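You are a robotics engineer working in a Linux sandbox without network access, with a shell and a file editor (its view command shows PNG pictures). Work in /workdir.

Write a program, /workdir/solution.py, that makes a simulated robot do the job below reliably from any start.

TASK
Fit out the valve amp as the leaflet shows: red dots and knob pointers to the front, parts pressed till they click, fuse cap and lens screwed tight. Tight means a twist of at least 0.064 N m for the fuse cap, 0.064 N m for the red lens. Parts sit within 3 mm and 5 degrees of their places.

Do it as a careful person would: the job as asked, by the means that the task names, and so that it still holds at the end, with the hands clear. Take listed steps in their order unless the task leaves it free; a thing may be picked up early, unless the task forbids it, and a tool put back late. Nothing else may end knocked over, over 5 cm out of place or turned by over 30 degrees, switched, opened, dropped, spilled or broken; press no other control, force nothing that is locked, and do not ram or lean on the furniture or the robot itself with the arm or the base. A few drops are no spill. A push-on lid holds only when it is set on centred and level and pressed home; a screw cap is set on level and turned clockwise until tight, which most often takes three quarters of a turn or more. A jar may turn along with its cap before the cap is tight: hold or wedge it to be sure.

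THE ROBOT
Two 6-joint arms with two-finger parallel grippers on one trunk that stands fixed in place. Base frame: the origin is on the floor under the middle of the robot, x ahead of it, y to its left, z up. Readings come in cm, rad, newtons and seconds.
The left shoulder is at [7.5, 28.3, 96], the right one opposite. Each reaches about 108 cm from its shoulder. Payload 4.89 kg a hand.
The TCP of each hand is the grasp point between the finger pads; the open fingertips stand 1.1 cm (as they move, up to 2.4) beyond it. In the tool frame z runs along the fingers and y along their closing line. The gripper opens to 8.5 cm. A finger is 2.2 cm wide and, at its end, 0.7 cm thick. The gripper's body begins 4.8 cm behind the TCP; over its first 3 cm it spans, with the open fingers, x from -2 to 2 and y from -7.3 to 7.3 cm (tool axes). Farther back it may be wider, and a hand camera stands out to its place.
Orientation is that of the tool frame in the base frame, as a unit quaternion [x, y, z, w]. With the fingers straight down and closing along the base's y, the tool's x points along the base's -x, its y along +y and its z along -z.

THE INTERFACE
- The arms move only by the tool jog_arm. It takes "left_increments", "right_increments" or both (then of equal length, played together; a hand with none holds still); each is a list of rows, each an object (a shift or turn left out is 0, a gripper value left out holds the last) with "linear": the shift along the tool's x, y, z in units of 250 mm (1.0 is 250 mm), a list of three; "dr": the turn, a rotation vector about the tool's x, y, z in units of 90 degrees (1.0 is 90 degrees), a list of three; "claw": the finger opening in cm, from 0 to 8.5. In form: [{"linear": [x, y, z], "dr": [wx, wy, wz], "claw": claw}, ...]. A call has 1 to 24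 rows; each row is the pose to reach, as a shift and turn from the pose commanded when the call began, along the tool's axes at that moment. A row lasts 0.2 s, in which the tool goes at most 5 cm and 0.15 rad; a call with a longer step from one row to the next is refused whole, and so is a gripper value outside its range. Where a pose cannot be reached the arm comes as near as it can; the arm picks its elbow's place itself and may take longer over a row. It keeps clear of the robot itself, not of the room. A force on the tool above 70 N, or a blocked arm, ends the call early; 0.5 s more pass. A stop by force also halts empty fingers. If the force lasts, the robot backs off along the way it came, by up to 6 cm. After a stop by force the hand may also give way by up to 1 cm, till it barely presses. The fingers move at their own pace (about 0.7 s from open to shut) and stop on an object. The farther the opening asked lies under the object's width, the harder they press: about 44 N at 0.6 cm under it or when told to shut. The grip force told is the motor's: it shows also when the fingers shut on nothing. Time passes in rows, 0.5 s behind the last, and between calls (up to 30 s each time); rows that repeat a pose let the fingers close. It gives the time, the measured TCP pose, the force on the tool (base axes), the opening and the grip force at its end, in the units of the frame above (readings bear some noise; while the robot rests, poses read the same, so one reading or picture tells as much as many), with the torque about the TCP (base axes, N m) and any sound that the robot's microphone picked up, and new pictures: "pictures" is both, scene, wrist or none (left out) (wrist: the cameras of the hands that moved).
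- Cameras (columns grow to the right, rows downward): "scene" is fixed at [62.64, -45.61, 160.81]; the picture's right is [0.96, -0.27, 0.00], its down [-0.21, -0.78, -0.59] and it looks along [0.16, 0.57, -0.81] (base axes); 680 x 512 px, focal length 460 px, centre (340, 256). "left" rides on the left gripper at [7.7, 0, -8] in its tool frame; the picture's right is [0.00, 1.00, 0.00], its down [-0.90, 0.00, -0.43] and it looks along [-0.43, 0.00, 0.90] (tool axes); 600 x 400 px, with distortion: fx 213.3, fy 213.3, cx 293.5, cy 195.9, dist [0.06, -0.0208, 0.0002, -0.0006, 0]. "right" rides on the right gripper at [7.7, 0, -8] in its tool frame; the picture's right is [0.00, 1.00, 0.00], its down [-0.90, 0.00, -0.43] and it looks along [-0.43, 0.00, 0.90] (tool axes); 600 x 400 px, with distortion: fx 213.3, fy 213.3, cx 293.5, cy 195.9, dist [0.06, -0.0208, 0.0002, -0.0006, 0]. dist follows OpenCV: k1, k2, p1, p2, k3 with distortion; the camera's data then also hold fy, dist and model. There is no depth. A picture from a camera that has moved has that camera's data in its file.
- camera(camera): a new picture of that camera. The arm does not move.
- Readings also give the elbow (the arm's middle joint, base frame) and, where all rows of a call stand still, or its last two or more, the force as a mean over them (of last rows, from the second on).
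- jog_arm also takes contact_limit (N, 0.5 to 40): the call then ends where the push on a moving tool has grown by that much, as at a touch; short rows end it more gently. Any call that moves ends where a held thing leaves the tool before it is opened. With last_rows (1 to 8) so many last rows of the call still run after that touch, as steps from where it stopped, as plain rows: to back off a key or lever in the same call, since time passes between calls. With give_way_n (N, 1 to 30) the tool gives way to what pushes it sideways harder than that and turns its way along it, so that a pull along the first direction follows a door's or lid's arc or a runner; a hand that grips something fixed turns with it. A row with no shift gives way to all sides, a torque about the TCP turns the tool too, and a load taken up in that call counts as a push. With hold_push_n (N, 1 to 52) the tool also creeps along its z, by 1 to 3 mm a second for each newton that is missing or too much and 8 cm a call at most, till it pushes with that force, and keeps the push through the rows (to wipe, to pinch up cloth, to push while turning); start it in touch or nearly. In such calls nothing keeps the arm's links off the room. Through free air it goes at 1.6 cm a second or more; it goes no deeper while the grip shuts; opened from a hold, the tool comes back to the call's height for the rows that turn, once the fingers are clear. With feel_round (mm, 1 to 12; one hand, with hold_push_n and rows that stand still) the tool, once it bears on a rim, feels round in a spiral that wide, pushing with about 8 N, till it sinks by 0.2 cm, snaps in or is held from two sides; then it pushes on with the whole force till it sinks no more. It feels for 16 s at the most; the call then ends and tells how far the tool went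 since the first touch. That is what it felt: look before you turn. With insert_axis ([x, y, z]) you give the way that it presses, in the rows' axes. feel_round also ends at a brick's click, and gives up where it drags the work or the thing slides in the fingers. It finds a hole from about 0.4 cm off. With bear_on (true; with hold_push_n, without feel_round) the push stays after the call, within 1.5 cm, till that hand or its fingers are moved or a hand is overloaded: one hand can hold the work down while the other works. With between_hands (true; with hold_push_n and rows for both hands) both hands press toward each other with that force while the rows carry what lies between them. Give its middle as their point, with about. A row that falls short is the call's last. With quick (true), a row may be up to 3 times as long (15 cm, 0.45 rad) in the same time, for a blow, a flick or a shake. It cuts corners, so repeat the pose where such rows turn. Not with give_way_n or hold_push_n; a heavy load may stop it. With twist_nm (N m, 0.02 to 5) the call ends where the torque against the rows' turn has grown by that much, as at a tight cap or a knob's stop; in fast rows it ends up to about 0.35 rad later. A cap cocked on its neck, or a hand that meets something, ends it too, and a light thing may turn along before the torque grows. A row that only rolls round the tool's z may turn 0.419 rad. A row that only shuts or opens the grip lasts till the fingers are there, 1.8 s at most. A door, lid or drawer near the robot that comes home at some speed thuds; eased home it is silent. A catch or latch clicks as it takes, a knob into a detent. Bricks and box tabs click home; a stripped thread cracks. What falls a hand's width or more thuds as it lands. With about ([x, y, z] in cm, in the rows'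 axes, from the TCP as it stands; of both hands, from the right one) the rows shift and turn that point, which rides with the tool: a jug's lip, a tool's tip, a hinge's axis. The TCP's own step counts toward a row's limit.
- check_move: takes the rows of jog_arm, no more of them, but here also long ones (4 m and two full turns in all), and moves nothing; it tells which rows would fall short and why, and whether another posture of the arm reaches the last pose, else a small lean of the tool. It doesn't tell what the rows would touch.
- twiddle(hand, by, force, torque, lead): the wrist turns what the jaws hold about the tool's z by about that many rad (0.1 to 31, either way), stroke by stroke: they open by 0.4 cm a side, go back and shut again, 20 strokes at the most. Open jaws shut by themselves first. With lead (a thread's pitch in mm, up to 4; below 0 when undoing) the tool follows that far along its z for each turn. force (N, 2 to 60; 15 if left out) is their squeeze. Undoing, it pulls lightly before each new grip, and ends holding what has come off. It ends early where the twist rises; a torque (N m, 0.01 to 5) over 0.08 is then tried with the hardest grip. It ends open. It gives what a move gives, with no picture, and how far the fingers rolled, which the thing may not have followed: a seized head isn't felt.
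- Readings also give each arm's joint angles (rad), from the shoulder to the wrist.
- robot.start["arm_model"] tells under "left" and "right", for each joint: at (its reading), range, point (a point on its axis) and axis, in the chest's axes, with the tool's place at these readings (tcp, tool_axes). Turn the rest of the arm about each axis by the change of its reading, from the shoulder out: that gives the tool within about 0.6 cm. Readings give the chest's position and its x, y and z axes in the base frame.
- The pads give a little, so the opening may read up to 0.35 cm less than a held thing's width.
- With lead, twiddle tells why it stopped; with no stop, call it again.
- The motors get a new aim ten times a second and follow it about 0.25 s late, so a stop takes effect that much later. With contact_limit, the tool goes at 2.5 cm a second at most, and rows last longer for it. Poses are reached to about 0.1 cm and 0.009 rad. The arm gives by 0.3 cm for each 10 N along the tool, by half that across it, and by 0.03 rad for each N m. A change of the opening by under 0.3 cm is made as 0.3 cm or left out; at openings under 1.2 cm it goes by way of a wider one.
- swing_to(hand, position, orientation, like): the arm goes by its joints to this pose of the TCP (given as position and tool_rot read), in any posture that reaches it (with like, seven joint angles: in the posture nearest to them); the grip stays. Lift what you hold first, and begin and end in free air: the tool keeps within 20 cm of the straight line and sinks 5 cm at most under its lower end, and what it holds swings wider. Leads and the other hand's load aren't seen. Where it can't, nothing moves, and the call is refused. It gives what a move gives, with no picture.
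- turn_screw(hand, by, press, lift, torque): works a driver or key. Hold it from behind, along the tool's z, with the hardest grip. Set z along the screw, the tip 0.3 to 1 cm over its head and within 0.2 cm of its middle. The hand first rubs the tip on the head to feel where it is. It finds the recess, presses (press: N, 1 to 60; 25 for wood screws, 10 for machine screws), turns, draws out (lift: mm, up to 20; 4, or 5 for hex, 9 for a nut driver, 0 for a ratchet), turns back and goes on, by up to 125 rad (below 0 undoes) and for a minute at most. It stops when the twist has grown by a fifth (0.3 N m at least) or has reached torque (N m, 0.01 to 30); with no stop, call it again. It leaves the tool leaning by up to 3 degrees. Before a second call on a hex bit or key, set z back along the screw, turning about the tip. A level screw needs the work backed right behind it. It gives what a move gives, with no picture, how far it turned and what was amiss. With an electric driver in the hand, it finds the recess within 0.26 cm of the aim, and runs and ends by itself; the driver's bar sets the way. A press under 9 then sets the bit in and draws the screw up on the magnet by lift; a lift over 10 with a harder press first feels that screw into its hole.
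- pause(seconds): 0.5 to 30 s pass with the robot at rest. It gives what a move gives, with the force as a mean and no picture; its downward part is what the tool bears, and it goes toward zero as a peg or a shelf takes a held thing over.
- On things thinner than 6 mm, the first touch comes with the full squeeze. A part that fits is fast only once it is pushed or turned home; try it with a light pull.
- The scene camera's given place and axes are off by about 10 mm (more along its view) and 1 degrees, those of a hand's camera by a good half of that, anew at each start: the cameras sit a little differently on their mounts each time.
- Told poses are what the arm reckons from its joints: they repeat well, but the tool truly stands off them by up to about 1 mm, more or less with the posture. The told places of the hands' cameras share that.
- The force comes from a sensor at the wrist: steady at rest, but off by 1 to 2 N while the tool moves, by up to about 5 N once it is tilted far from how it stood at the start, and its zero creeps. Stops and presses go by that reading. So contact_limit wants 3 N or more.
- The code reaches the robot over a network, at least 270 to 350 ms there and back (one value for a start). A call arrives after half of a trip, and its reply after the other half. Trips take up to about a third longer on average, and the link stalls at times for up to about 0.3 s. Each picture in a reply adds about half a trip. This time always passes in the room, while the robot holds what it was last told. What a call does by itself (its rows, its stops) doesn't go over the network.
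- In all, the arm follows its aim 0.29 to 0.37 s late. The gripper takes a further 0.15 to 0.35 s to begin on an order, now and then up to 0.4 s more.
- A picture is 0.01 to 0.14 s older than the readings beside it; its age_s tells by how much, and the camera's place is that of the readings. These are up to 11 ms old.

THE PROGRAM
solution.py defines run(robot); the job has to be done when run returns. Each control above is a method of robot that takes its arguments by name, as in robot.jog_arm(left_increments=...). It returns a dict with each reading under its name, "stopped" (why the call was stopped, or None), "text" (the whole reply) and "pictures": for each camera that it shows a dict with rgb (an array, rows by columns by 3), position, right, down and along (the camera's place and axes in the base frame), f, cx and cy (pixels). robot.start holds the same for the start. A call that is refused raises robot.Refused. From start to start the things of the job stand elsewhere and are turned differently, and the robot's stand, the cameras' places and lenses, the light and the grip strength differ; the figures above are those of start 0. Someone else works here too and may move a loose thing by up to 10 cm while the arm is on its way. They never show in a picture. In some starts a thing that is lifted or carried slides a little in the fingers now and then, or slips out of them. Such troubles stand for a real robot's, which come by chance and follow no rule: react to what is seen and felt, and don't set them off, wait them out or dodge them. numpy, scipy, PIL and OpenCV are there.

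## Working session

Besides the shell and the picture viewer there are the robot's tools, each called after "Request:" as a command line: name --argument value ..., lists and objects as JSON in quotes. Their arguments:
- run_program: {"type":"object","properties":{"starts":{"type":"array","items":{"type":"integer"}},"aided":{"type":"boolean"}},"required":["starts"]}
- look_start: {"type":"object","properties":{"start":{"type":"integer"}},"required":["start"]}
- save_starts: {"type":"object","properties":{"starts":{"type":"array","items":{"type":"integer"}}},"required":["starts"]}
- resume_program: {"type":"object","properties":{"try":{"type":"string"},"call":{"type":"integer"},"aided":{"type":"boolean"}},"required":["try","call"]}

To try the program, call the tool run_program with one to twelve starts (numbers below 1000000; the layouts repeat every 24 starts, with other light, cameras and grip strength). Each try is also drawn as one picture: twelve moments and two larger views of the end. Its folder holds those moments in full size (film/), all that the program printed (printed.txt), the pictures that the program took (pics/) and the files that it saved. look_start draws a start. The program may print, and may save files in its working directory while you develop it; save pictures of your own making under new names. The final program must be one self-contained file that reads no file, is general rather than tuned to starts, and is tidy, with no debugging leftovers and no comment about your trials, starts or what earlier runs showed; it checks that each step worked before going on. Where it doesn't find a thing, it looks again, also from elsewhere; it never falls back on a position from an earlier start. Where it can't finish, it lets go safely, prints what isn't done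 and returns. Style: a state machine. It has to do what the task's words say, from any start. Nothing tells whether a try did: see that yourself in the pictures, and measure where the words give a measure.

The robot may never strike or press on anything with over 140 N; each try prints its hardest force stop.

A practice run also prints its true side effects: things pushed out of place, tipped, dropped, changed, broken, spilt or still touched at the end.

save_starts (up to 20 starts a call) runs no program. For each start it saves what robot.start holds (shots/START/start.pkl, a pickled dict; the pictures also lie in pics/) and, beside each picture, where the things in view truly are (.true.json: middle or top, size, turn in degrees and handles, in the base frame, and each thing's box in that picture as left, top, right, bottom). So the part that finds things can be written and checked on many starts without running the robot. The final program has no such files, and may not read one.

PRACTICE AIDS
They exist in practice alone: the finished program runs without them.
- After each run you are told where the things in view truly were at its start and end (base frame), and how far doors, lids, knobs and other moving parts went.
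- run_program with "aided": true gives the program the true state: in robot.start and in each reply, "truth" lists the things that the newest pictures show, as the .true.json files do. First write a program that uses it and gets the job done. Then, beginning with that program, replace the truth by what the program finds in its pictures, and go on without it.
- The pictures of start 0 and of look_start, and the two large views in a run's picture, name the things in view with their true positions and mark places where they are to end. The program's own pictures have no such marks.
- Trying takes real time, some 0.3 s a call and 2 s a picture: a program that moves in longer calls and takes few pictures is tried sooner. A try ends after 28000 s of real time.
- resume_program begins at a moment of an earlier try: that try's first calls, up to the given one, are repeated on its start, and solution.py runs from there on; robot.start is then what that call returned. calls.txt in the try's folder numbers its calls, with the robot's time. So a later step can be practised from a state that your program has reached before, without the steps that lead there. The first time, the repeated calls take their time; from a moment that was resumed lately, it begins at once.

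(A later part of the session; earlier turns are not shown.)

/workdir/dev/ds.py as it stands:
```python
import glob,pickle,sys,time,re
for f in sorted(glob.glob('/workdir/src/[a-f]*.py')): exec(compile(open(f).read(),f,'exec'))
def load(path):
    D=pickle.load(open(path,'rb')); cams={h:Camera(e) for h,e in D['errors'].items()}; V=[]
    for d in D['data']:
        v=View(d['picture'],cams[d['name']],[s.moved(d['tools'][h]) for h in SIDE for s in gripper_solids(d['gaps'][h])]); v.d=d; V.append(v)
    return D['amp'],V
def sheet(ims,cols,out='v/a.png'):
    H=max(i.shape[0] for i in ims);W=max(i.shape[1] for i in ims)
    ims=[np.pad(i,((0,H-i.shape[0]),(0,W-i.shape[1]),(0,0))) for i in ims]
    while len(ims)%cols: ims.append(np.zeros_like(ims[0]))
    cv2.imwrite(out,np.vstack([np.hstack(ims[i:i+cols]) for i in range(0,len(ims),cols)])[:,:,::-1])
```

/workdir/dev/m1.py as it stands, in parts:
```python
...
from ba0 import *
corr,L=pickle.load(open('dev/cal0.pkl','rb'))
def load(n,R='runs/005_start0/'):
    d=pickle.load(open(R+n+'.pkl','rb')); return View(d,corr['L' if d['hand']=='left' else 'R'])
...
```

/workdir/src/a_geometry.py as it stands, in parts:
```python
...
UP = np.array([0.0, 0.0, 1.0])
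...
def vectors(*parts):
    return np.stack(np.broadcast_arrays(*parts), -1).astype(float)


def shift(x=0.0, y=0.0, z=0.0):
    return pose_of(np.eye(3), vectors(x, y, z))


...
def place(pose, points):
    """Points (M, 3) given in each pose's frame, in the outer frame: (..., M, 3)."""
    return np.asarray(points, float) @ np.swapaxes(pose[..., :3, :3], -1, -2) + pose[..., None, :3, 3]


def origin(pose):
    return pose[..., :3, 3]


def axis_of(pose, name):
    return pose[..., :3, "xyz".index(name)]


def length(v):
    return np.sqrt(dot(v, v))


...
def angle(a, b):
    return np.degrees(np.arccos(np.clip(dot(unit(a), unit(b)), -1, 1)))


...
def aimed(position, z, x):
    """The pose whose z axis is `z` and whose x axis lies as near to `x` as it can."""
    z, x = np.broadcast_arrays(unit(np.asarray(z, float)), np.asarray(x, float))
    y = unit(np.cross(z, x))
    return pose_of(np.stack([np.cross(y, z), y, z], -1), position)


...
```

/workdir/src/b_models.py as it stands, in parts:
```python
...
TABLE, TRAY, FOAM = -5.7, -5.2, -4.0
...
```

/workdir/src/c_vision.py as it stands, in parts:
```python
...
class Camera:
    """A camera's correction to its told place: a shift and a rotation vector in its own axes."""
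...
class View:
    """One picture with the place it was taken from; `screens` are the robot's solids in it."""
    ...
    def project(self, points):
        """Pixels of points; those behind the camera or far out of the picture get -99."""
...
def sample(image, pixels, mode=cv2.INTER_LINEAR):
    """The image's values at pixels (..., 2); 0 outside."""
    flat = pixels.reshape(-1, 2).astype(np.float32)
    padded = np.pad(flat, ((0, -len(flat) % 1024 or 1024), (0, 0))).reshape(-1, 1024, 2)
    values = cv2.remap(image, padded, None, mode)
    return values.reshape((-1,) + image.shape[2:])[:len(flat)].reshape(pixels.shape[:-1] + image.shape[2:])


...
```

Request:
run_program --starts '[25,7,8,10,12,13,14,40,41,18,20,22]' --aided true

```text
start 25: the program ran to its end; ended at 228 s after 135 calls; force stops 0; side effects: none; picture: runs/012_start25/film.png
truly, at the start (base frame, cm): black power valve middle [88.5, 48.5, 79.2], turned -65.0 degrees; black power valve middle [88.5, 42.0, 79.2], turned -120.0 degrees; brown rectifier valve middle [88.5, 35.5, 79.2], turned -75.0 degrees; can capacitor middle [77.3, 58.9, 75.6], turned 161.0 degrees; can capacitor middle [75.0, 43.5, 77.0], turned -104.0 degrees; small valve middle [73.5, 48.0, 77.5], turned -70.0 degrees; valve shield middle [90.0, -8.4, 75.9], turned -56.0 degrees; small valve middle [69.7, 41.0, 76.4], turned -73.0 degrees; valve shield middle [97.7, -16.8, 75.4], turned 61.0 degrees; small valve middle [73.5, 36.0, 77.5], turned -60.0 degrees; valve shield middle [95.9, -7.8, 75.4], turned 95.0 degrees; cream knob middle [84.3, -6.5, 75.3], turned -60.0 degrees; cream knob middle [84.3, -11.9, 75.3], turned -130.0 degrees; cream knob middle [84.3, -17.3, 75.3], turned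 -105.0 degrees; cream knob middle [78.8, -6.5, 75.3], turned -40.0 degrees; fuse cap middle [78.5, -11.9, 75.6], turned -90.0 degrees
truly, at the end (base frame, cm): black power valve middle [88.5, 48.5, 79.2], turned -65.0 degrees; black power valve middle [88.5, 42.0, 79.2], turned -120.0 degrees; brown rectifier valve middle [88.5, 35.5, 79.2], turned -75.0 degrees; can capacitor middle [77.3, 58.9, 75.6], turned 161.0 degrees; can capacitor middle [75.0, 43.5, 77.0], turned -104.0 degrees; small valve middle [73.5, 48.0, 77.5], turned -70.0 degrees; valve shield middle [90.0, -8.4, 75.9], turned -56.0 degrees; small valve middle [69.7, 41.0, 76.4], turned -73.0 degrees; valve shield middle [97.7, -16.8, 75.4], turned 61.0 degrees; small valve middle [73.5, 36.0, 77.5], turned -60.0 degrees; valve shield middle [95.9, -7.8, 75.4], turned 95.0 degrees; cream knob middle [84.3, -6.5, 75.3], turned -60.0 degrees; cream knob middle [84.3, -11.9, 75.3], turned -130.0 degrees; cream knob middle [84.3, -17.3, 75.3], turned -105.0 degrees; cream knob middle [78.8, -6.5, 75.3], turned -40.0 degrees; fuse cap middle [78.5, -11.9, 75.6], turned -90.0 degrees
amp [81.47 13.47 79.71] -0.08 68 0.24 t 83.2
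44 t 227.2

start 7: the program ran to its end; ended at 221 s after 132 calls; force stops 0; side effects: none; picture: runs/012_start7/film.png
truly, at the start (base frame, cm): mains fuse middle [68.0, -17.5, 76.1], turned -90.0 degrees; black power valve middle [83.5, 38.5, 79.2], turned -65.0 degrees; black power valve middle [83.5, 32.0, 79.2], turned -120.0 degrees; brown rectifier valve middle [83.5, 25.5, 79.2], turned -75.0 degrees; can capacitor middle [65.8, 47.7, 75.6], turned 159.0 degrees; can capacitor middle [69.6, 28.1, 77.0], turned -94.0 degrees; small valve middle [68.5, 38.0, 77.5], turned -70.0 degrees; valve shield middle [93.8, -21.3, 75.4], turned 166.0 degrees; small valve middle [68.5, 32.0, 77.5], turned -115.0 degrees; valve shield middle [93.1, -28.5, 75.4], turned -12.0 degrees; small valve middle [71.2, 21.2, 75.5], turned 116.0 degrees; valve shield middle [85.4, -22.7, 75.9], turned 165.0 degrees; cream knob middle [79.3, -16.5, 75.3], turned -60.0 degrees; cream knob middle [79.3, -21.9, 75.3], turned -130.0 degrees; cream knob middle [79.3, -27.3, 75.3], turned -105.0 degrees; cream knob middle [73.8, -16.5, 75.3], turned -40.0 degrees
truly, at the end (base frame, cm): mains fuse middle [68.0, -17.5, 76.1], turned -90.0 degrees; black power valve middle [83.5, 38.5, 79.2], turned -65.0 degrees; black power valve middle [83.5, 32.0, 79.2], turned -120.0 degrees; brown rectifier valve middle [83.5, 25.5, 79.2], turned -75.0 degrees; can capacitor middle [65.8, 47.7, 75.6], turned 159.0 degrees; can capacitor middle [69.6, 28.1, 77.0], turned -94.0 degrees; small valve middle [68.5, 38.0, 77.5], turned -70.0 degrees; valve shield middle [93.8, -21.3, 75.4], turned 166.0 degrees; small valve middle [68.5, 32.0, 77.5], turned -115.0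 degrees; valve shield middle [85.4, -22.7, 75.9], turned 165.0 degrees; cream knob middle [79.3, -16.5, 75.3], turned -60.0 degrees; cream knob middle [79.3, -21.9, 75.3], turned -130.0 degrees; cream knob middle [79.3, -27.3, 75.3], turned -105.0 degrees; cream knob middle [73.8, -16.5, 75.3], turned -40.0 degrees; fuse cap middle [73.5, -21.9, 75.6], turned -90.0 degrees; red lens middle [73.0, -27.1, 75.3], turned -90.0 degrees
amp [76.42  3.54 79.67] -0.05 68 0.28 t 82.2
43 t 220.1

start 8: the program ran to its end; ended at 217 s after 129 calls; force stops 0; side effects: none; picture: runs/012_start8/film.png
truly, at the start (base frame, cm): black power valve middle [88.5, 48.5, 79.2], turned -65.0 degrees; black power valve middle [88.5, 42.0, 79.2], turned -120.0 degrees; brown rectifier valve middle [88.5, 35.5, 79.2], turned -75.0 degrees; can capacitor middle [81.3, 58.8, 75.6], turned 13.0 degrees; can capacitor middle [69.6, 57.7, 75.6], turned 83.0 degrees; small valve middle [73.5, 48.0, 77.5], turned -70.0 degrees; valve shield middle [97.9, -19.1, 75.4], turned 25.0 degrees; small valve middle [73.5, 42.0, 77.5], turned -115.0 degrees; valve shield middle [89.8, -8.8, 75.9], turned -3.0 degrees; small valve middle [73.5, 36.0, 77.5], turned -60.0 degrees; valve shield middle [73.1, -15.0, 75.9], turned 172.0 degrees; cream knob middle [85.4, -7.4, 75.3], turned 87.0 degrees; cream knob middle [84.3, -11.9, 75.3], turned -130.0 degrees; cream knob middle [84.3, -17.3, 75.3], turned -105.0 degrees; cream knob middle [78.8, -6.5, 75.3], turned -40.0 degrees; fuse cap middle [78.5, -11.9, 75.6], turned -90.0 degrees
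truly, at the end (base frame, cm): black power valve middle [88.5, 48.5, 79.2], turned -65.0 degrees; black power valve middle [88.5, 42.0, 79.2], turned -120.0 degrees; brown rectifier valve middle [88.5, 35.5, 79.2], turned -75.0 degrees; can capacitor middle [81.3, 58.8, 75.6], turned 13.0 degrees; can capacitor middle [69.6, 57.7, 75.6], turned 83.0 degrees; small valve middle [73.5, 48.0, 77.5], turned -70.0 degrees; valve shield middle [97.9, -19.1, 75.4], turned 25.0 degrees; small valve middle [73.5, 42.0, 77.5], turned -115.0 degrees; valve shield middle [89.8, -8.8, 75.9], turned -3.0 degrees; small valve middle [73.5, 36.0, 77.5], turned -60.0 degrees; valve shield middle [73.1, -15.0, 75.9], turned 172.0 degrees; cream knob middle [85.4, -7.4, 75.3], turned 87.0 degrees; cream knob middle [84.3, -11.9, 75.3], turned -130.0 degrees; cream knob middle [84.3, -17.3, 75.3], turned -105.0 degrees; cream knob middle [78.8, -6.5, 75.3], turned -40.0 degrees; fuse cap middle [78.5, -11.9, 75.6], turned -90.0 degrees
amp [81.5  13.47 79.64] -0.03 66 0.16 t 85.0
42 t 216.8

start 10: the program ran to its end; ended at 226 s after 130 calls; force stops 0; side effects: none; picture: runs/012_start10/film.png
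truly, at the start (base frame, cm): mains fuse middle [68.0, -12.5, 76.1], turned -90.0 degrees; black power valve middle [83.5, 43.5, 79.2], turned -65.0 degrees; black power valve middle [83.5, 37.0, 79.2], turned -120.0 degrees; brown rectifier valve middle [83.5, 30.5, 79.2], turned -75.0 degrees; can capacitor middle [79.4, 53.9, 75.6], turned 164.0 degrees; can capacitor middle [76.5, 33.5, 78.2], turned -55.0 degrees; small valve middle [68.5, 43.0, 77.5], turned -70.0 degrees; valve shield middle [85.4, -14.8, 75.9], turned 2.0 degrees; small valve middle [68.5, 37.0, 77.5], turned -115.0 degrees; valve shield middle [94.9, -17.7, 75.4], turned -54.0 degrees; small valve middle [68.5, 31.0, 77.5], turned -60.0 degrees; valve shield middle [68.9, -21.5, 75.9], turned -32.0 degrees; cream knob middle [79.3, -11.5, 75.3], turned -60.0 degrees; cream knob middle [79.3, -16.9, 75.3], turned -130.0 degrees; cream knob middle [79.3, -22.3, 75.3], turned -105.0 degrees; cream knob middle [73.8, -11.5, 75.3], turned -40.0 degrees
truly, at the end (base frame, cm): mains fuse middle [68.0, -12.5, 76.1], turned -90.0 degrees; black power valve middle [83.5, 43.5, 79.2], turned -65.0 degrees; black power valve middle [83.5, 37.0, 79.2], turned -120.0 degrees; brown rectifier valve middle [83.5, 30.5, 79.2], turned -75.0 degrees; can capacitor middle [79.4, 53.9, 75.6], turned 164.0 degrees; can capacitor middle [76.5, 33.5, 78.2], turned -55.0 degrees; small valve middle [68.5, 43.0, 77.5], turned -70.0 degrees; valve shield middle [85.4, -14.8, 75.9], turned 2.0 degrees; small valve middle [68.5, 37.0, 77.5], turned -115.0 degrees; valve shield middle [94.9, -17.7, 75.4], turned -54.0 degrees; small valve middle [68.5, 31.0, 77.5], turned -60.0 degrees; valve shield middle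 [68.9, -21.5, 75.9], turned -32.0 degrees; cream knob middle [79.3, -11.5, 75.3], turned -60.0 degrees; cream knob middle [82.7, -22.0, 75.3], turned -101.0 degrees; cream knob middle [79.3, -22.3, 75.3], turned -105.0 degrees; cream knob middle [73.8, -11.5, 75.3], turned -40.0 degrees
amp [76.45  8.52 79.66] -0.01 58 0.14 t 85.2
42 t 225.5

start 12: the program ran to its end; ended at 219 s after 126 calls; force stops 0; side effects: none; picture: runs/012_start12/film.png
truly, at the start (base frame, cm): mains fuse middle [68.0, -12.5, 76.1], turned -90.0 degrees; black power valve middle [83.5, 43.5, 79.2], turned -65.0 degrees; black power valve middle [83.5, 37.0, 79.2], turned -120.0 degrees; brown rectifier valve middle [83.5, 30.5, 79.2], turned -75.0 degrees; can capacitor middle [73.1, 51.7, 75.6], turned -174.0 degrees; can capacitor middle [76.5, 33.5, 78.2], turned -55.0 degrees; small valve middle [68.5, 43.0, 77.5], turned -70.0 degrees; valve shield middle [69.1, -17.4, 75.9], turned 62.0 degrees; small valve middle [68.5, 37.0, 77.5], turned -115.0 degrees; valve shield middle [85.3, -13.2, 75.9], turned -153.0 degrees; small valve middle [68.5, 31.0, 77.5], turned -60.0 degrees; valve shield middle [94.1, -19.6, 75.4], turned 22.0 degrees; cream knob middle [79.3, -11.5, 75.3], turned -60.0 degrees; cream knob middle [79.3, -16.9, 75.3], turned -130.0 degrees; cream knob middle [79.3, -22.3, 75.3], turned -105.0 degrees; cream knob middle [73.8, -11.5, 75.3], turned -40.0 degrees
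truly, at the end (base frame, cm): black power valve middle [83.5, 43.5, 79.2], turned -65.0 degrees; black power valve middle [83.5, 37.0, 79.2], turned -120.0 degrees; brown rectifier valve middle [83.5, 30.5, 79.2], turned -75.0 degrees; can capacitor middle [73.1, 51.7, 75.6], turned -174.0 degrees; can capacitor middle [76.5, 33.5, 78.2], turned -55.0 degrees; small valve middle [68.5, 43.0, 77.5], turned -70.0 degrees; valve shield middle [69.1, -17.4, 75.9], turned 62.0 degrees; small valve middle [68.5, 37.0, 77.5], turned -115.0 degrees; valve shield middle [85.3, -13.2, 75.9], turned -153.0 degrees; small valve middle [68.5, 31.0, 77.5], turned -60.0 degrees; valve shield middle [94.1, -19.6, 75.4], turned 22.0 degrees; cream knob middle [79.3, -11.5, 75.3], turned -60.0 degrees; cream knob middle [79.3, -16.9, 75.3], turned -130.0 degrees; cream knob middle [79.3, -22.3, 75.3], turned -105.0 degrees; cream knob middle [73.8, -11.5, 75.3], turned -40.0 degrees; fuse cap middle [73.5, -16.9, 75.6], turned -90.0 degrees
amp [76.49  8.43 79.82] -0.05 38 0.17 t 84.1
41 t 218.8

start 13: the program ran to its end; ended at 227 s after 126 calls; force stops 0; side effects: none; picture: runs/012_start13/film.png
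truly, at the start (base frame, cm): mains fuse middle [73.0, -12.5, 76.1], turned -90.0 degrees; black power valve middle [88.5, 43.5, 79.2], turned -65.0 degrees; black power valve middle [88.5, 37.0, 79.2], turned -120.0 degrees; brown rectifier valve middle [88.5, 30.5, 79.2], turned -75.0 degrees; can capacitor middle [86.5, 51.1, 75.6], turned -20.0 degrees; can capacitor middle [66.6, 32.2, 75.6], turned 71.0 degrees; small valve middle [73.5, 43.0, 77.5], turned -70.0 degrees; valve shield middle [71.4, -21.8, 75.9], turned -106.0 degrees; small valve middle [73.5, 37.0, 77.5], turned -115.0 degrees; valve shield middle [98.5, -21.4, 75.4], turned 137.0 degrees; small valve middle [73.5, 31.0, 77.5], turned -60.0 degrees; valve shield middle [96.4, -13.2, 75.4], turned -81.0 degrees; cream knob middle [84.3, -11.5, 75.3], turned -60.0 degrees; cream knob middle [84.3, -16.9, 75.3], turned -130.0 degrees; cream knob middle [84.3, -22.3, 75.3], turned -105.0 degrees; cream knob middle [78.8, -11.5, 75.3], turned -40.0 degrees
truly, at the end (base frame, cm): black power valve middle [88.5, 43.5, 79.2], turned -65.0 degrees; black power valve middle [88.5, 37.0, 79.2], turned -120.0 degrees; brown rectifier valve middle [88.5, 30.5, 79.2], turned -75.0 degrees; can capacitor middle [86.5, 51.1, 75.6], turned -20.0 degrees; can capacitor middle [66.6, 32.2, 75.6], turned 71.0 degrees; small valve middle [73.5, 43.0, 77.5], turned -70.0 degrees; valve shield middle [71.4, -21.8, 75.9], turned -106.0 degrees; small valve middle [73.5, 37.0, 77.5], turned -115.0 degrees; valve shield middle [98.5, -21.4, 75.4], turned 137.0 degrees; small valve middle [73.5, 31.0, 77.5], turned -60.0 degrees; valve shield middle [96.4, -13.2, 75.4], turned -81.0 degrees; cream knob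 middle [84.3, -11.5, 75.3], turned -60.0 degrees; cream knob middle [84.3, -16.9, 75.3], turned -130.0 degrees; cream knob middle [84.3, -22.3, 75.3], turned -105.0 degrees; cream knob middle [78.8, -11.5, 75.3], turned -40.0 degrees; fuse cap middle [78.5, -16.9, 75.6], turned -90.0 degrees
amp [81.46  8.45 79.7 ] -0.04 73 0.19 t 86.3
41 t 226.8

start 14: the program ran to its end; ended at 225 s after 130 calls; force stops 0; side effects: none; picture: runs/012_start14/film.png
truly, at the start (base frame, cm): mains fuse middle [73.0, -12.5, 76.1], turned -90.0 degrees; black power valve middle [88.5, 43.5, 79.2], turned -65.0 degrees; black power valve middle [88.5, 37.0, 79.2], turned -120.0 degrees; brown rectifier valve middle [88.5, 30.5, 79.2], turned -75.0 degrees; can capacitor middle [77.2, 43.8, 76.1], turned 2.0 degrees; can capacitor middle [84.9, 52.8, 75.6], turned 175.0 degrees; small valve middle [73.5, 43.0, 77.5], turned -70.0 degrees; valve shield middle [90.8, -13.1, 75.9], turned -31.0 degrees; small valve middle [73.5, 37.0, 77.5], turned -115.0 degrees; valve shield middle [73.3, -21.8, 75.9], turned -31.0 degrees; small valve middle [73.5, 31.0, 77.5], turned -60.0 degrees; valve shield middle [96.1, -17.4, 75.4], turned -12.0 degrees; cream knob middle [84.3, -11.5, 75.3], turned -60.0 degrees; cream knob middle [84.3, -16.9, 75.3], turned -130.0 degrees; cream knob middle [84.3, -22.3, 75.3], turned -105.0 degrees; cream knob middle [78.8, -11.5, 75.3], turned -40.0 degrees
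truly, at the end (base frame, cm): black power valve middle [88.5, 43.5, 79.2], turned -65.0 degrees; black power valve middle [88.5, 37.0, 79.2], turned -120.0 degrees; brown rectifier valve middle [88.5, 30.5, 79.2], turned -75.0 degrees; can capacitor middle [77.2, 43.8, 76.1], turned 2.0 degrees; can capacitor middle [84.9, 52.8, 75.6], turned 175.0 degrees; small valve middle [73.5, 43.0, 77.5], turned -70.0 degrees; valve shield middle [90.8, -13.1, 75.9], turned -31.0 degrees; small valve middle [73.5, 37.0, 77.5], turned -115.0 degrees; valve shield middle [73.3, -21.8, 75.9], turned -31.0 degrees; small valve middle [73.5, 31.0, 77.5], turned -60.0 degrees; valve shield middle [96.1, -17.4, 75.4], turned -12.0 degrees; cream knob middle [84.3, -11.5, 75.3], turned -60.0 degrees; cream knob middle [84.3, -16.9, 75.3], turned -130.0 degrees; cream knob middle [84.3, -22.3, 75.3], turned -105.0 degrees; cream knob middle [78.8, -11.5, 75.3], turned -40.0 degrees; fuse cap middle [78.5, -16.9, 75.6], turned -90.0 degrees
amp [81.47  8.46 79.73] -0.12 65 0.31 t 83.2
42 t 224.7

start 40: the program ran to its end; ended at 226 s after 137 calls; force stops 0; side effects: none; picture: runs/012_start40/film.png
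truly, at the start (base frame, cm): mains fuse middle [35.7, -60.5, 76.1], turned -135.0 degrees; black power valve middle [86.3, -31.8, 79.2], turned -110.0 degrees; black power valve middle [81.7, -36.4, 79.2], turned -165.0 degrees; brown rectifier valve middle [77.1, -41.0, 79.2], turned -120.0 degrees; can capacitor middle [90.4, -22.1, 75.6], turned -45.0 degrees; can capacitor middle [89.0, -14.3, 75.6], turned -135.0 degrees; small valve middle [75.3, -21.6, 77.5], turned -115.0 degrees; valve shield middle [46.0, -75.0, 75.9], turned 52.0 degrees; small valve middle [71.1, -25.8, 77.5], turned -160.0 degrees; valve shield middle [48.8, -83.0, 75.4], turned 21.0 degrees; small valve middle [66.8, -30.1, 77.5], turned -105.0 degrees; valve shield middle [40.9, -89.7, 75.4], turned -115.0 degrees; cream knob middle [44.4, -67.7, 75.3], turned -105.0 degrees; cream knob middle [40.6, -71.6, 75.3], turned -175.0 degrees; cream knob middle [36.8, -75.4, 75.3], turned -150.0 degrees; cream knob middle [40.5, -63.9, 75.3], turned -85.0 degrees
truly, at the end (base frame, cm): black power valve middle [86.3, -31.8, 79.2], turned -110.0 degrees; black power valve middle [81.7, -36.4, 79.2], turned -165.0 degrees; brown rectifier valve middle [77.1, -41.0, 79.2], turned -120.0 degrees; can capacitor middle [90.4, -22.1, 75.6], turned -45.0 degrees; can capacitor middle [89.0, -14.3, 75.6], turned -135.0 degrees; small valve middle [75.3, -21.6, 77.5], turned -115.0 degrees; valve shield middle [46.0, -75.0, 75.9], turned 52.0 degrees; small valve middle [71.1, -25.8, 77.5], turned -160.0 degrees; valve shield middle [48.8, -83.0, 75.4], turned 21.0 degrees; small valve middle [66.8, -30.1, 77.5], turned -105.0 degrees; valve shield middle [40.9, -89.7, 75.4], turned -115.0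 degrees; cream knob middle [44.4, -67.7, 75.3], turned -105.0 degrees; cream knob middle [40.6, -71.6, 75.3], turned -175.0 degrees; cream knob middle [36.8, -75.4, 75.3], turned -150.0 degrees; cream knob middle [40.5, -63.9, 75.3], turned -85.0 degrees; fuse cap middle [36.5, -67.5, 75.6], turned -135.0 degrees
amp [ 56.51 -51.52  79.7 ] -45.04 54 0.17 t 100.8
44 t 225.6

start 41: the program ran to its end; ended at 225 s after 130 calls; force stops 0; side effects: none; picture: runs/012_start41/film.png
truly, at the start (base frame, cm): mains fuse middle [78.0, -7.5, 76.1], turned -90.0 degrees; black power valve middle [93.5, 48.5, 79.2], turned -65.0 degrees; black power valve middle [93.5, 42.0, 79.2], turned -120.0 degrees; brown rectifier valve middle [93.5, 35.5, 79.2], turned -75.0 degrees; can capacitor middle [82.4, 46.3, 76.1], turned 1.0 degrees; can capacitor middle [79.2, 59.1, 75.6], turned 28.0 degrees; small valve middle [78.5, 48.0, 77.5], turned -70.0 degrees; valve shield middle [100.7, -12.5, 75.4], turned -91.0 degrees; small valve middle [78.5, 42.0, 77.5], turned -115.0 degrees; valve shield middle [102.5, -20.4, 75.4], turned 89.0 degrees; small valve middle [78.5, 36.0, 77.5], turned -60.0 degrees; valve shield middle [95.3, -17.3, 77.4], turned -90.0 degrees; cream knob middle [89.3, -6.5, 75.3], turned -60.0 degrees; cream knob middle [89.3, -11.9, 75.3], turned -130.0 degrees; cream knob middle [89.3, -17.3, 75.3], turned -105.0 degrees; cream knob middle [83.8, -6.5, 75.3], turned -40.0 degrees
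truly, at the end (base frame, cm): black power valve middle [93.5, 48.5, 79.2], turned -65.0 degrees; black power valve middle [93.5, 42.0, 79.2], turned -120.0 degrees; brown rectifier valve middle [93.5, 35.5, 79.2], turned -75.0 degrees; can capacitor middle [82.4, 46.3, 76.1], turned 1.0 degrees; can capacitor middle [80.4, 67.5, 75.6], turned 30.0 degrees; small valve middle [78.5, 48.0, 77.5], turned -70.0 degrees; valve shield middle [100.7, -12.5, 75.4], turned -91.0 degrees; small valve middle [78.5, 42.0, 77.5], turned -115.0 degrees; valve shield middle [102.5, -20.4, 75.4], turned 89.0 degrees; small valve middle [78.5, 36.0, 77.5], turned -60.0 degrees; valve shield middle [95.3, -17.3, 77.4], turned -90.0 degrees; cream knob middle [89.3, -6.5, 75.3], turned -60.0 degrees; cream knob middle [89.3, -11.9, 75.3], turned -130.0 degrees; cream knob middle [89.3, -17.3, 75.3], turned -105.0 degrees; cream knob middle [83.8, -6.5, 75.3], turned -40.0 degrees; fuse cap middle [83.5, -11.9, 75.6], turned -90.0 degrees
amp [86.5  13.57 79.61] -0.03 65 0.2 t 83.7
42 t 224.8

start 18: the program ran to its end; ended at 212 s after 129 calls; force stops 0; side effects: none; picture: runs/012_start18/film.png
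truly, at the start (base frame, cm): mains fuse middle [68.0, -12.5, 76.1], turned -90.0 degrees; black power valve middle [83.5, 43.5, 79.2], turned -65.0 degrees; black power valve middle [83.5, 37.0, 79.2], turned -120.0 degrees; brown rectifier valve middle [83.5, 30.5, 79.2], turned -75.0 degrees; can capacitor middle [75.9, 53.2, 75.6], turned 162.0 degrees; can capacitor middle [64.7, 53.0, 75.6], turned 172.0 degrees; small valve middle [68.5, 43.0, 77.5], turned -70.0 degrees; valve shield middle [84.0, -17.7, 75.9], turned -154.0 degrees; small valve middle [68.5, 37.0, 77.5], turned -115.0 degrees; valve shield middle [90.8, -19.2, 75.4], turned -4.0 degrees; small valve middle [68.5, 31.0, 77.5], turned -60.0 degrees; valve shield middle [66.3, -21.3, 75.9], turned 116.0 degrees; cream knob middle [79.3, -11.5, 75.3], turned -60.0 degrees; cream knob middle [79.3, -16.9, 75.3], turned -130.0 degrees; cream knob middle [79.3, -22.3, 75.3], turned -105.0 degrees; cream knob middle [73.8, -11.5, 75.3], turned -40.0 degrees
truly, at the end (base frame, cm): mains fuse middle [68.0, -12.5, 76.1], turned -90.0 degrees; black power valve middle [83.5, 43.5, 79.2], turned -65.0 degrees; black power valve middle [83.5, 37.0, 79.2], turned -120.0 degrees; brown rectifier valve middle [83.5, 30.5, 79.2], turned -75.0 degrees; can capacitor middle [75.9, 53.2, 75.6], turned 162.0 degrees; can capacitor middle [64.7, 53.0, 75.6], turned 172.0 degrees; small valve middle [68.5, 43.0, 77.5], turned -70.0 degrees; valve shield middle [84.0, -17.7, 75.9], turned -154.0 degrees; small valve middle [68.5, 37.0, 77.5], turned -115.0 degrees; valve shield middle [90.8, -19.2, 75.4], turned -4.0 degrees; small valve middle [68.5, 31.0, 77.5], turned -60.0 degrees; valve shield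 middle [66.3, -21.3, 75.9], turned 116.0 degrees; cream knob middle [79.3, -11.5, 75.3], turned -60.0 degrees; cream knob middle [79.3, -16.9, 75.3], turned -130.0 degrees; cream knob middle [73.8, -11.5, 75.3], turned -40.0 degrees; fuse cap middle [73.5, -16.9, 75.6], turned -90.0 degrees
amp [76.48  8.33 79.53] -0.08 37 0.2 t 82.3
42 t 211.7

start 20: the program ran to its end; ended at 228 s after 127 calls; force stops 0; side effects: none; picture: runs/012_start20/film.png
truly, at the start (base frame, cm): black power valve middle [83.5, 43.5, 79.2], turned -65.0 degrees; black power valve middle [83.5, 37.0, 79.2], turned -120.0 degrees; brown rectifier valve middle [83.5, 30.5, 79.2], turned -75.0 degrees; can capacitor middle [61.7, 33.2, 75.6], turned 78.0 degrees; can capacitor middle [73.4, 53.7, 75.6], turned 33.0 degrees; small valve middle [68.5, 43.0, 77.5], turned -70.0 degrees; valve shield middle [94.5, -15.2, 75.4], turned 52.0 degrees; small valve middle [68.5, 37.0, 77.5], turned -115.0 degrees; valve shield middle [68.4, -16.1, 75.9], turned 172.0 degrees; small valve middle [68.5, 31.0, 77.5], turned -60.0 degrees; valve shield middle [93.6, -24.7, 75.4], turned -35.0 degrees; cream knob middle [80.7, -11.9, 75.3], turned 56.0 degrees; cream knob middle [79.3, -16.9, 75.3], turned -130.0 degrees; cream knob middle [79.3, -22.3, 75.3], turned -105.0 degrees; cream knob middle [73.8, -11.5, 75.3], turned -40.0 degrees; fuse cap middle [73.5, -16.9, 75.6], turned -90.0 degrees
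truly, at the end (base frame, cm): black power valve middle [83.5, 43.5, 79.2], turned -65.0 degrees; black power valve middle [83.5, 37.0, 79.2], turned -120.0 degrees; brown rectifier valve middle [83.5, 30.5, 79.2], turned -75.0 degrees; can capacitor middle [61.7, 33.2, 75.6], turned 78.0 degrees; can capacitor middle [73.4, 53.7, 75.6], turned 33.0 degrees; small valve middle [68.5, 43.0, 77.5], turned -70.0 degrees; valve shield middle [94.5, -15.2, 75.4], turned 52.0 degrees; small valve middle [68.5, 37.0, 77.5], turned -115.0 degrees; valve shield middle [68.4, -16.1, 75.9], turned 172.0 degrees; small valve middle [68.5, 31.0, 77.5], turned -60.0 degrees; valve shield middle [93.6, -24.7, 75.4], turned -35.0 degrees; cream knob middle [80.7, -11.9, 75.3], turned 56.0 degrees; cream knob middle [79.3, -16.9, 75.3], turned -130.0 degrees; cream knob middle [79.3, -22.3, 75.3], turned -105.0 degrees; cream knob middle [73.8, -11.5, 75.3], turned -40.0 degrees; fuse cap middle [73.5, -16.9, 75.6], turned -90.0 degrees
amp [76.47  8.48 79.71] -0.04 48 0.13 t 88.5
41 t 226.8

start 22: the program ran to its end; ended at 238 s after 136 calls; force stops 0; side effects: none; picture: runs/012_start22/film.png
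truly, at the start (base frame, cm): mains fuse middle [68.0, -12.5, 76.1], turned -90.0 degrees; black power valve middle [83.5, 43.5, 79.2], turned -65.0 degrees; black power valve middle [83.5, 37.0, 79.2], turned -120.0 degrees; brown rectifier valve middle [83.5, 30.5, 79.2], turned -75.0 degrees; can capacitor middle [69.7, 39.6, 77.0], turned 85.0 degrees; can capacitor middle [70.5, 52.7, 75.6], turned 176.0 degrees; small valve middle [68.5, 43.0, 77.5], turned -70.0 degrees; valve shield middle [68.0, -17.8, 75.9], turned -20.0 degrees; small valve middle [68.5, 37.0, 77.5], turned -115.0 degrees; valve shield middle [92.7, -17.3, 75.4], turned 172.0 degrees; small valve middle [68.5, 31.0, 77.5], turned -60.0 degrees; valve shield middle [84.6, -17.5, 75.9], turned -134.0 degrees; cream knob middle [81.0, -12.5, 75.3], turned -67.0 degrees; cream knob middle [79.3, -16.9, 75.3], turned -130.0 degrees; cream knob middle [79.3, -22.3, 75.3], turned -105.0 degrees; cream knob middle [73.8, -11.5, 75.3], turned -40.0 degrees
truly, at the end (base frame, cm): black power valve middle [83.5, 43.5, 79.2], turned -65.0 degrees; black power valve middle [83.5, 37.0, 79.2], turned -120.0 degrees; brown rectifier valve middle [83.5, 30.5, 79.2], turned -75.0 degrees; can capacitor middle [69.7, 39.6, 77.0], turned 85.0 degrees; can capacitor middle [70.5, 52.7, 75.6], turned 176.0 degrees; small valve middle [68.5, 43.0, 77.5], turned -70.0 degrees; valve shield middle [68.0, -17.8, 75.9], turned -20.0 degrees; small valve middle [68.5, 37.0, 77.5], turned -115.0 degrees; valve shield middle [92.7, -17.3, 75.4], turned 172.0 degrees; small valve middle [68.5, 31.0, 77.5], turned -60.0 degrees; valve shield middle [84.6, -17.5, 75.9], turned -134.0 degrees; cream knob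 middle [81.0, -12.5, 75.3], turned -67.0 degrees; cream knob middle [79.3, -16.9, 75.3], turned -130.0 degrees; cream knob middle [79.3, -22.3, 75.3], turned -105.0 degrees; cream knob middle [73.8, -11.5, 75.3], turned -40.0 degrees; fuse cap middle [74.3, -16.0, 75.4], turned -12.0 degrees
amp [76.48  8.47 79.73] -0.06 65 0.22 t 83.5
44 t 237.3
```

```bash
cd /workdir; du -sh runs; df -h . | tail -1
```

```text
830M	runs
/dev/vda        252G  2.4G   79G   3% /
```

```bash
cd /workdir
python3 - <<'E'
exec(open('dev/ds.py').read())
ims=[]
def crop(v,p,r=4.2,n=190):
    c=v.project(np.array([p]))[0]; k=213*r/length(p-v.eye)
    M=np.array([[-k*2/n,0,c[0]+k],[0,-k*2/n,c[1]+k]]); return cv2.warpAffine(v.rgb,M,(n,n),flags=cv2.INTER_CUBIC|cv2.WARP_INVERSE_MAP)
for s in (22,25,7):
    amp,V=load(f'runs/012_start{s}/survey.pkl')
    C=[v for v in V if 'target' in v.d]
    for v in (C if s==22 else C[::2][:12]):
        p=v.d['target']; ims.append(crop(v,p,11 if p[2]>79.5 else 5.5))
sheet(ims[:50],10)
E
```

```text
(no output)
```

View /workdir/v/a.png

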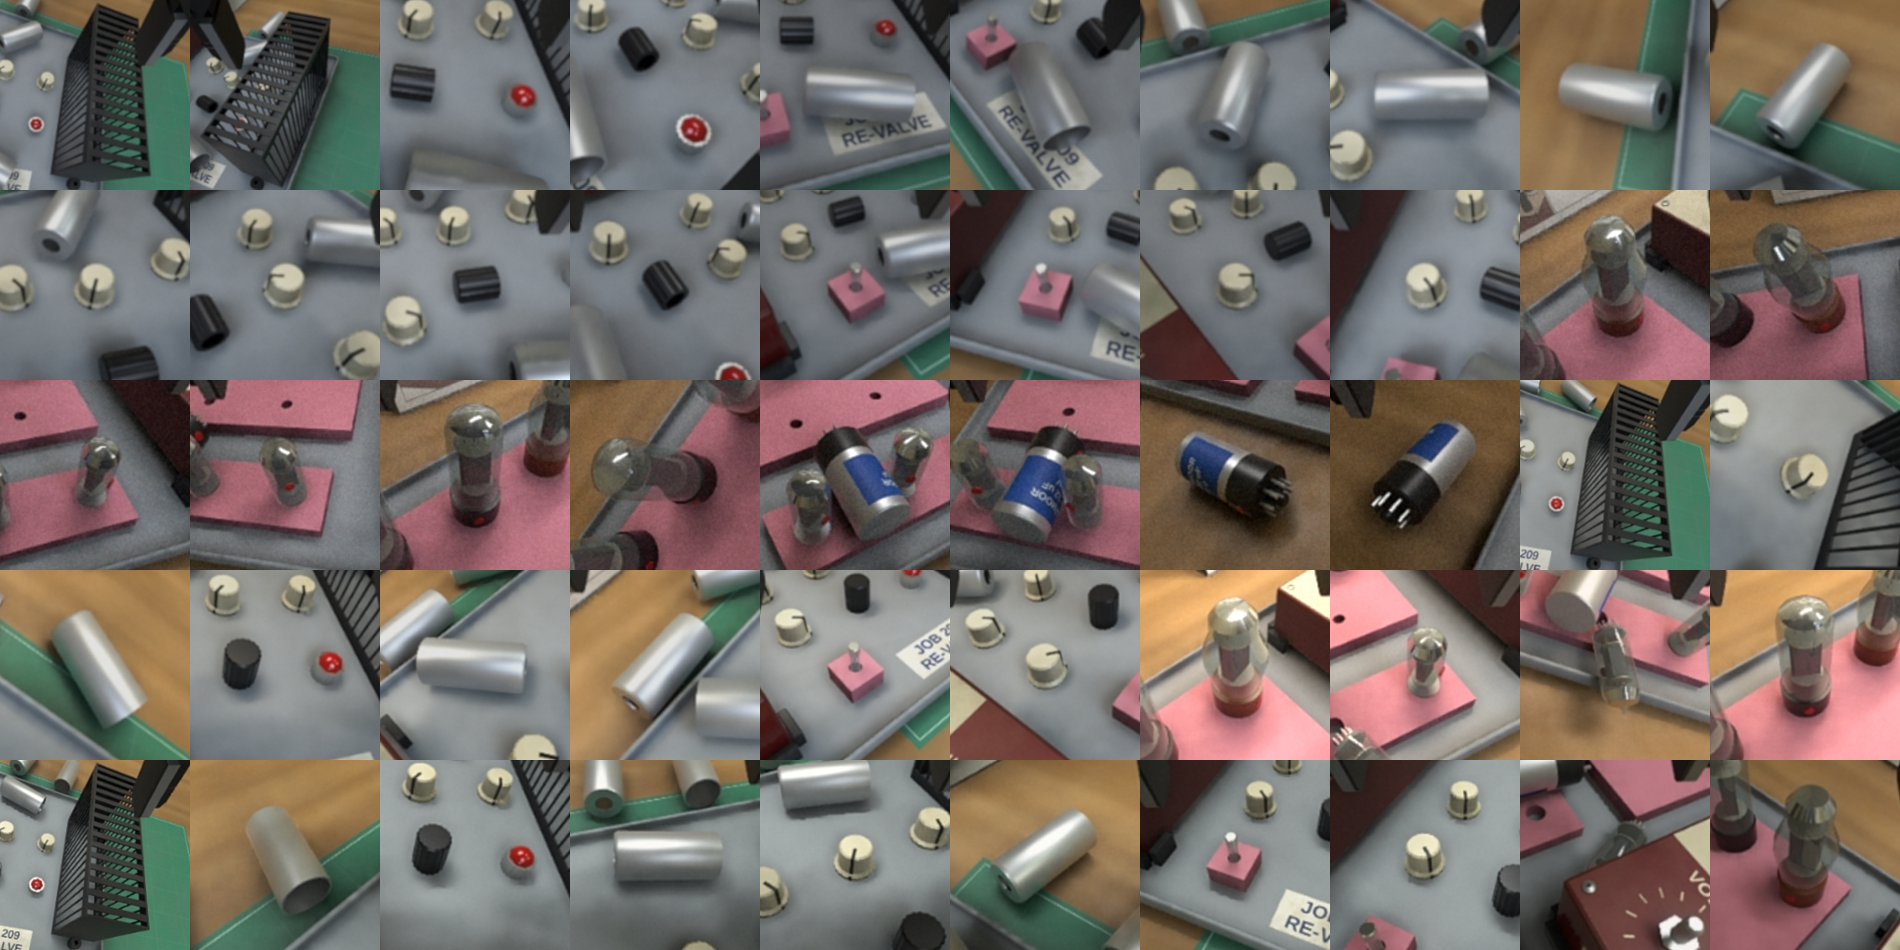

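```bash
cd /workdir; cat >> dev/ds.py <<'E'
SETS=[f'/workdir/runs/012_start{s}/survey.pkl' for s in (25,7,8,10,12,13,14,40,41,18,20,22)]
def oldview(n,R='runs/005_start0/'):
    d=pickle.load(open(R+n+'.pkl','rb')); c=pickle.load(open('dev/cal0.pkl','rb'))[0]['L' if d['hand']=='left' else 'R']
    v=View(d,Camera(c)); v.d=d; return v
def rect(v,T,w,z0,z1,res=.025,r=0):
    a=axis_of(T,'z'); F=aimed(origin(T),a,v.eye-origin(T))
    U,Z=np.meshgrid(np.arange(-w,w,res),np.arange(z1,z0,-res))
    X=np.sqrt(np.maximum(r*r-U*U,0))
    return sample(v.rgb,v.project(place(F,vectors(X,U,Z).reshape(-1,3)).reshape(U.shape+(3,))),cv2.INTER_CUBIC)
def ticks(im,w,z0,z1,res=.025):
    im=np.ascontiguousarray((255*(im/255.)**.7).astype(np.uint8))
    for z in np.arange(np.ceil(z0),z1,.5):
        r=int(round((z1-z)/res)); im[r:r+1,:6]=(255,255,0); im[r:r+1,::10]=(255,255,0)
        if z%1==0: cv2.putText(im,str(int(z)),(7,r+4),0,.35,(255,255,0))
    for a in np.arange(-2,2.1,.5):
        c=int(round((a+w)/res)); 
        if 0<=c<im.shape[1]: im[::10,c]=(0,255,255)
    return im
E
python3 - <<'E'
exec(open('dev/ds.py').read())
ims=[]
for n,xy,z,w,h,r in (('bigv0',(88.5,37),74.7,2.3,9.6,0),('sv0',(88.5,37),74.7,2.3,9.6,0),('bigv0',(88.5,37),74.7,2.3,9.6,1.57),('sv0',(88.5,30.5),74.7,2.3,9.6,0),('bigv1',(88.5,30.5),74.7,2.3,9.6,0),('sv0',(73.5,37),74.8,1.7,6,0),('sv0',(73.5,37),74.8,1.7,6,1.05),('sv1',(73.5,37),74.8,1.7,6,0)):
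    v=oldview(n); ims.append(ticks(rect(v,shift(*xy,z),w,-.3,h,r=r),w,-.3,h)); print(n,angle(v.eye-[*xy,z+h/2],UP).round())
v=oldview('front','runs/009_start0/')
for xy,z,w,h in (((79.6,-11.8),74.5,1.5,2.5),((73.8,-12.8),74.5,1.5,3.6),((74.7,-4.9),79.7,1.5,5)):
    ims.append(ticks(rect(v,shift(*xy,z),w,-.3,h),w,-.3,h))
A={}
for f in SETS[:8]:
    amp,V=load(f)
    for v in V:
        for k,p in dict(knob=(-2.7,-20),cap=(-3,-25.4),lens=(-3.5,-30.6),fuse=(-8.5,-21)).items():
            T=amp@shift(*p,TRAY); d=v.eye-origin(T); px=v.project(origin(T)[None])[0]
            if length(d)<26 and angle(d,UP)>38 and 30<px[0]<570 and 30<px[1]<250 and (amp[:3,:3].T@d)[0]<-4: A.setdefault(k,[]).append(rect(v,T,1.6,-.9,4.2))
for k,a in A.items(): ims.append(ticks(np.median(a,0),1.6,-.9,4.2)); print(k,len(a))
sheet(ims,8)
E
```

```text
bigv0 56.0
sv0 76.0
bigv0 56.0
sv0 76.0
bigv1 49.0
sv0 52.0
sv0 52.0
sv1 15.0
lens 27
cap 36
knob 23
fuse 2
```

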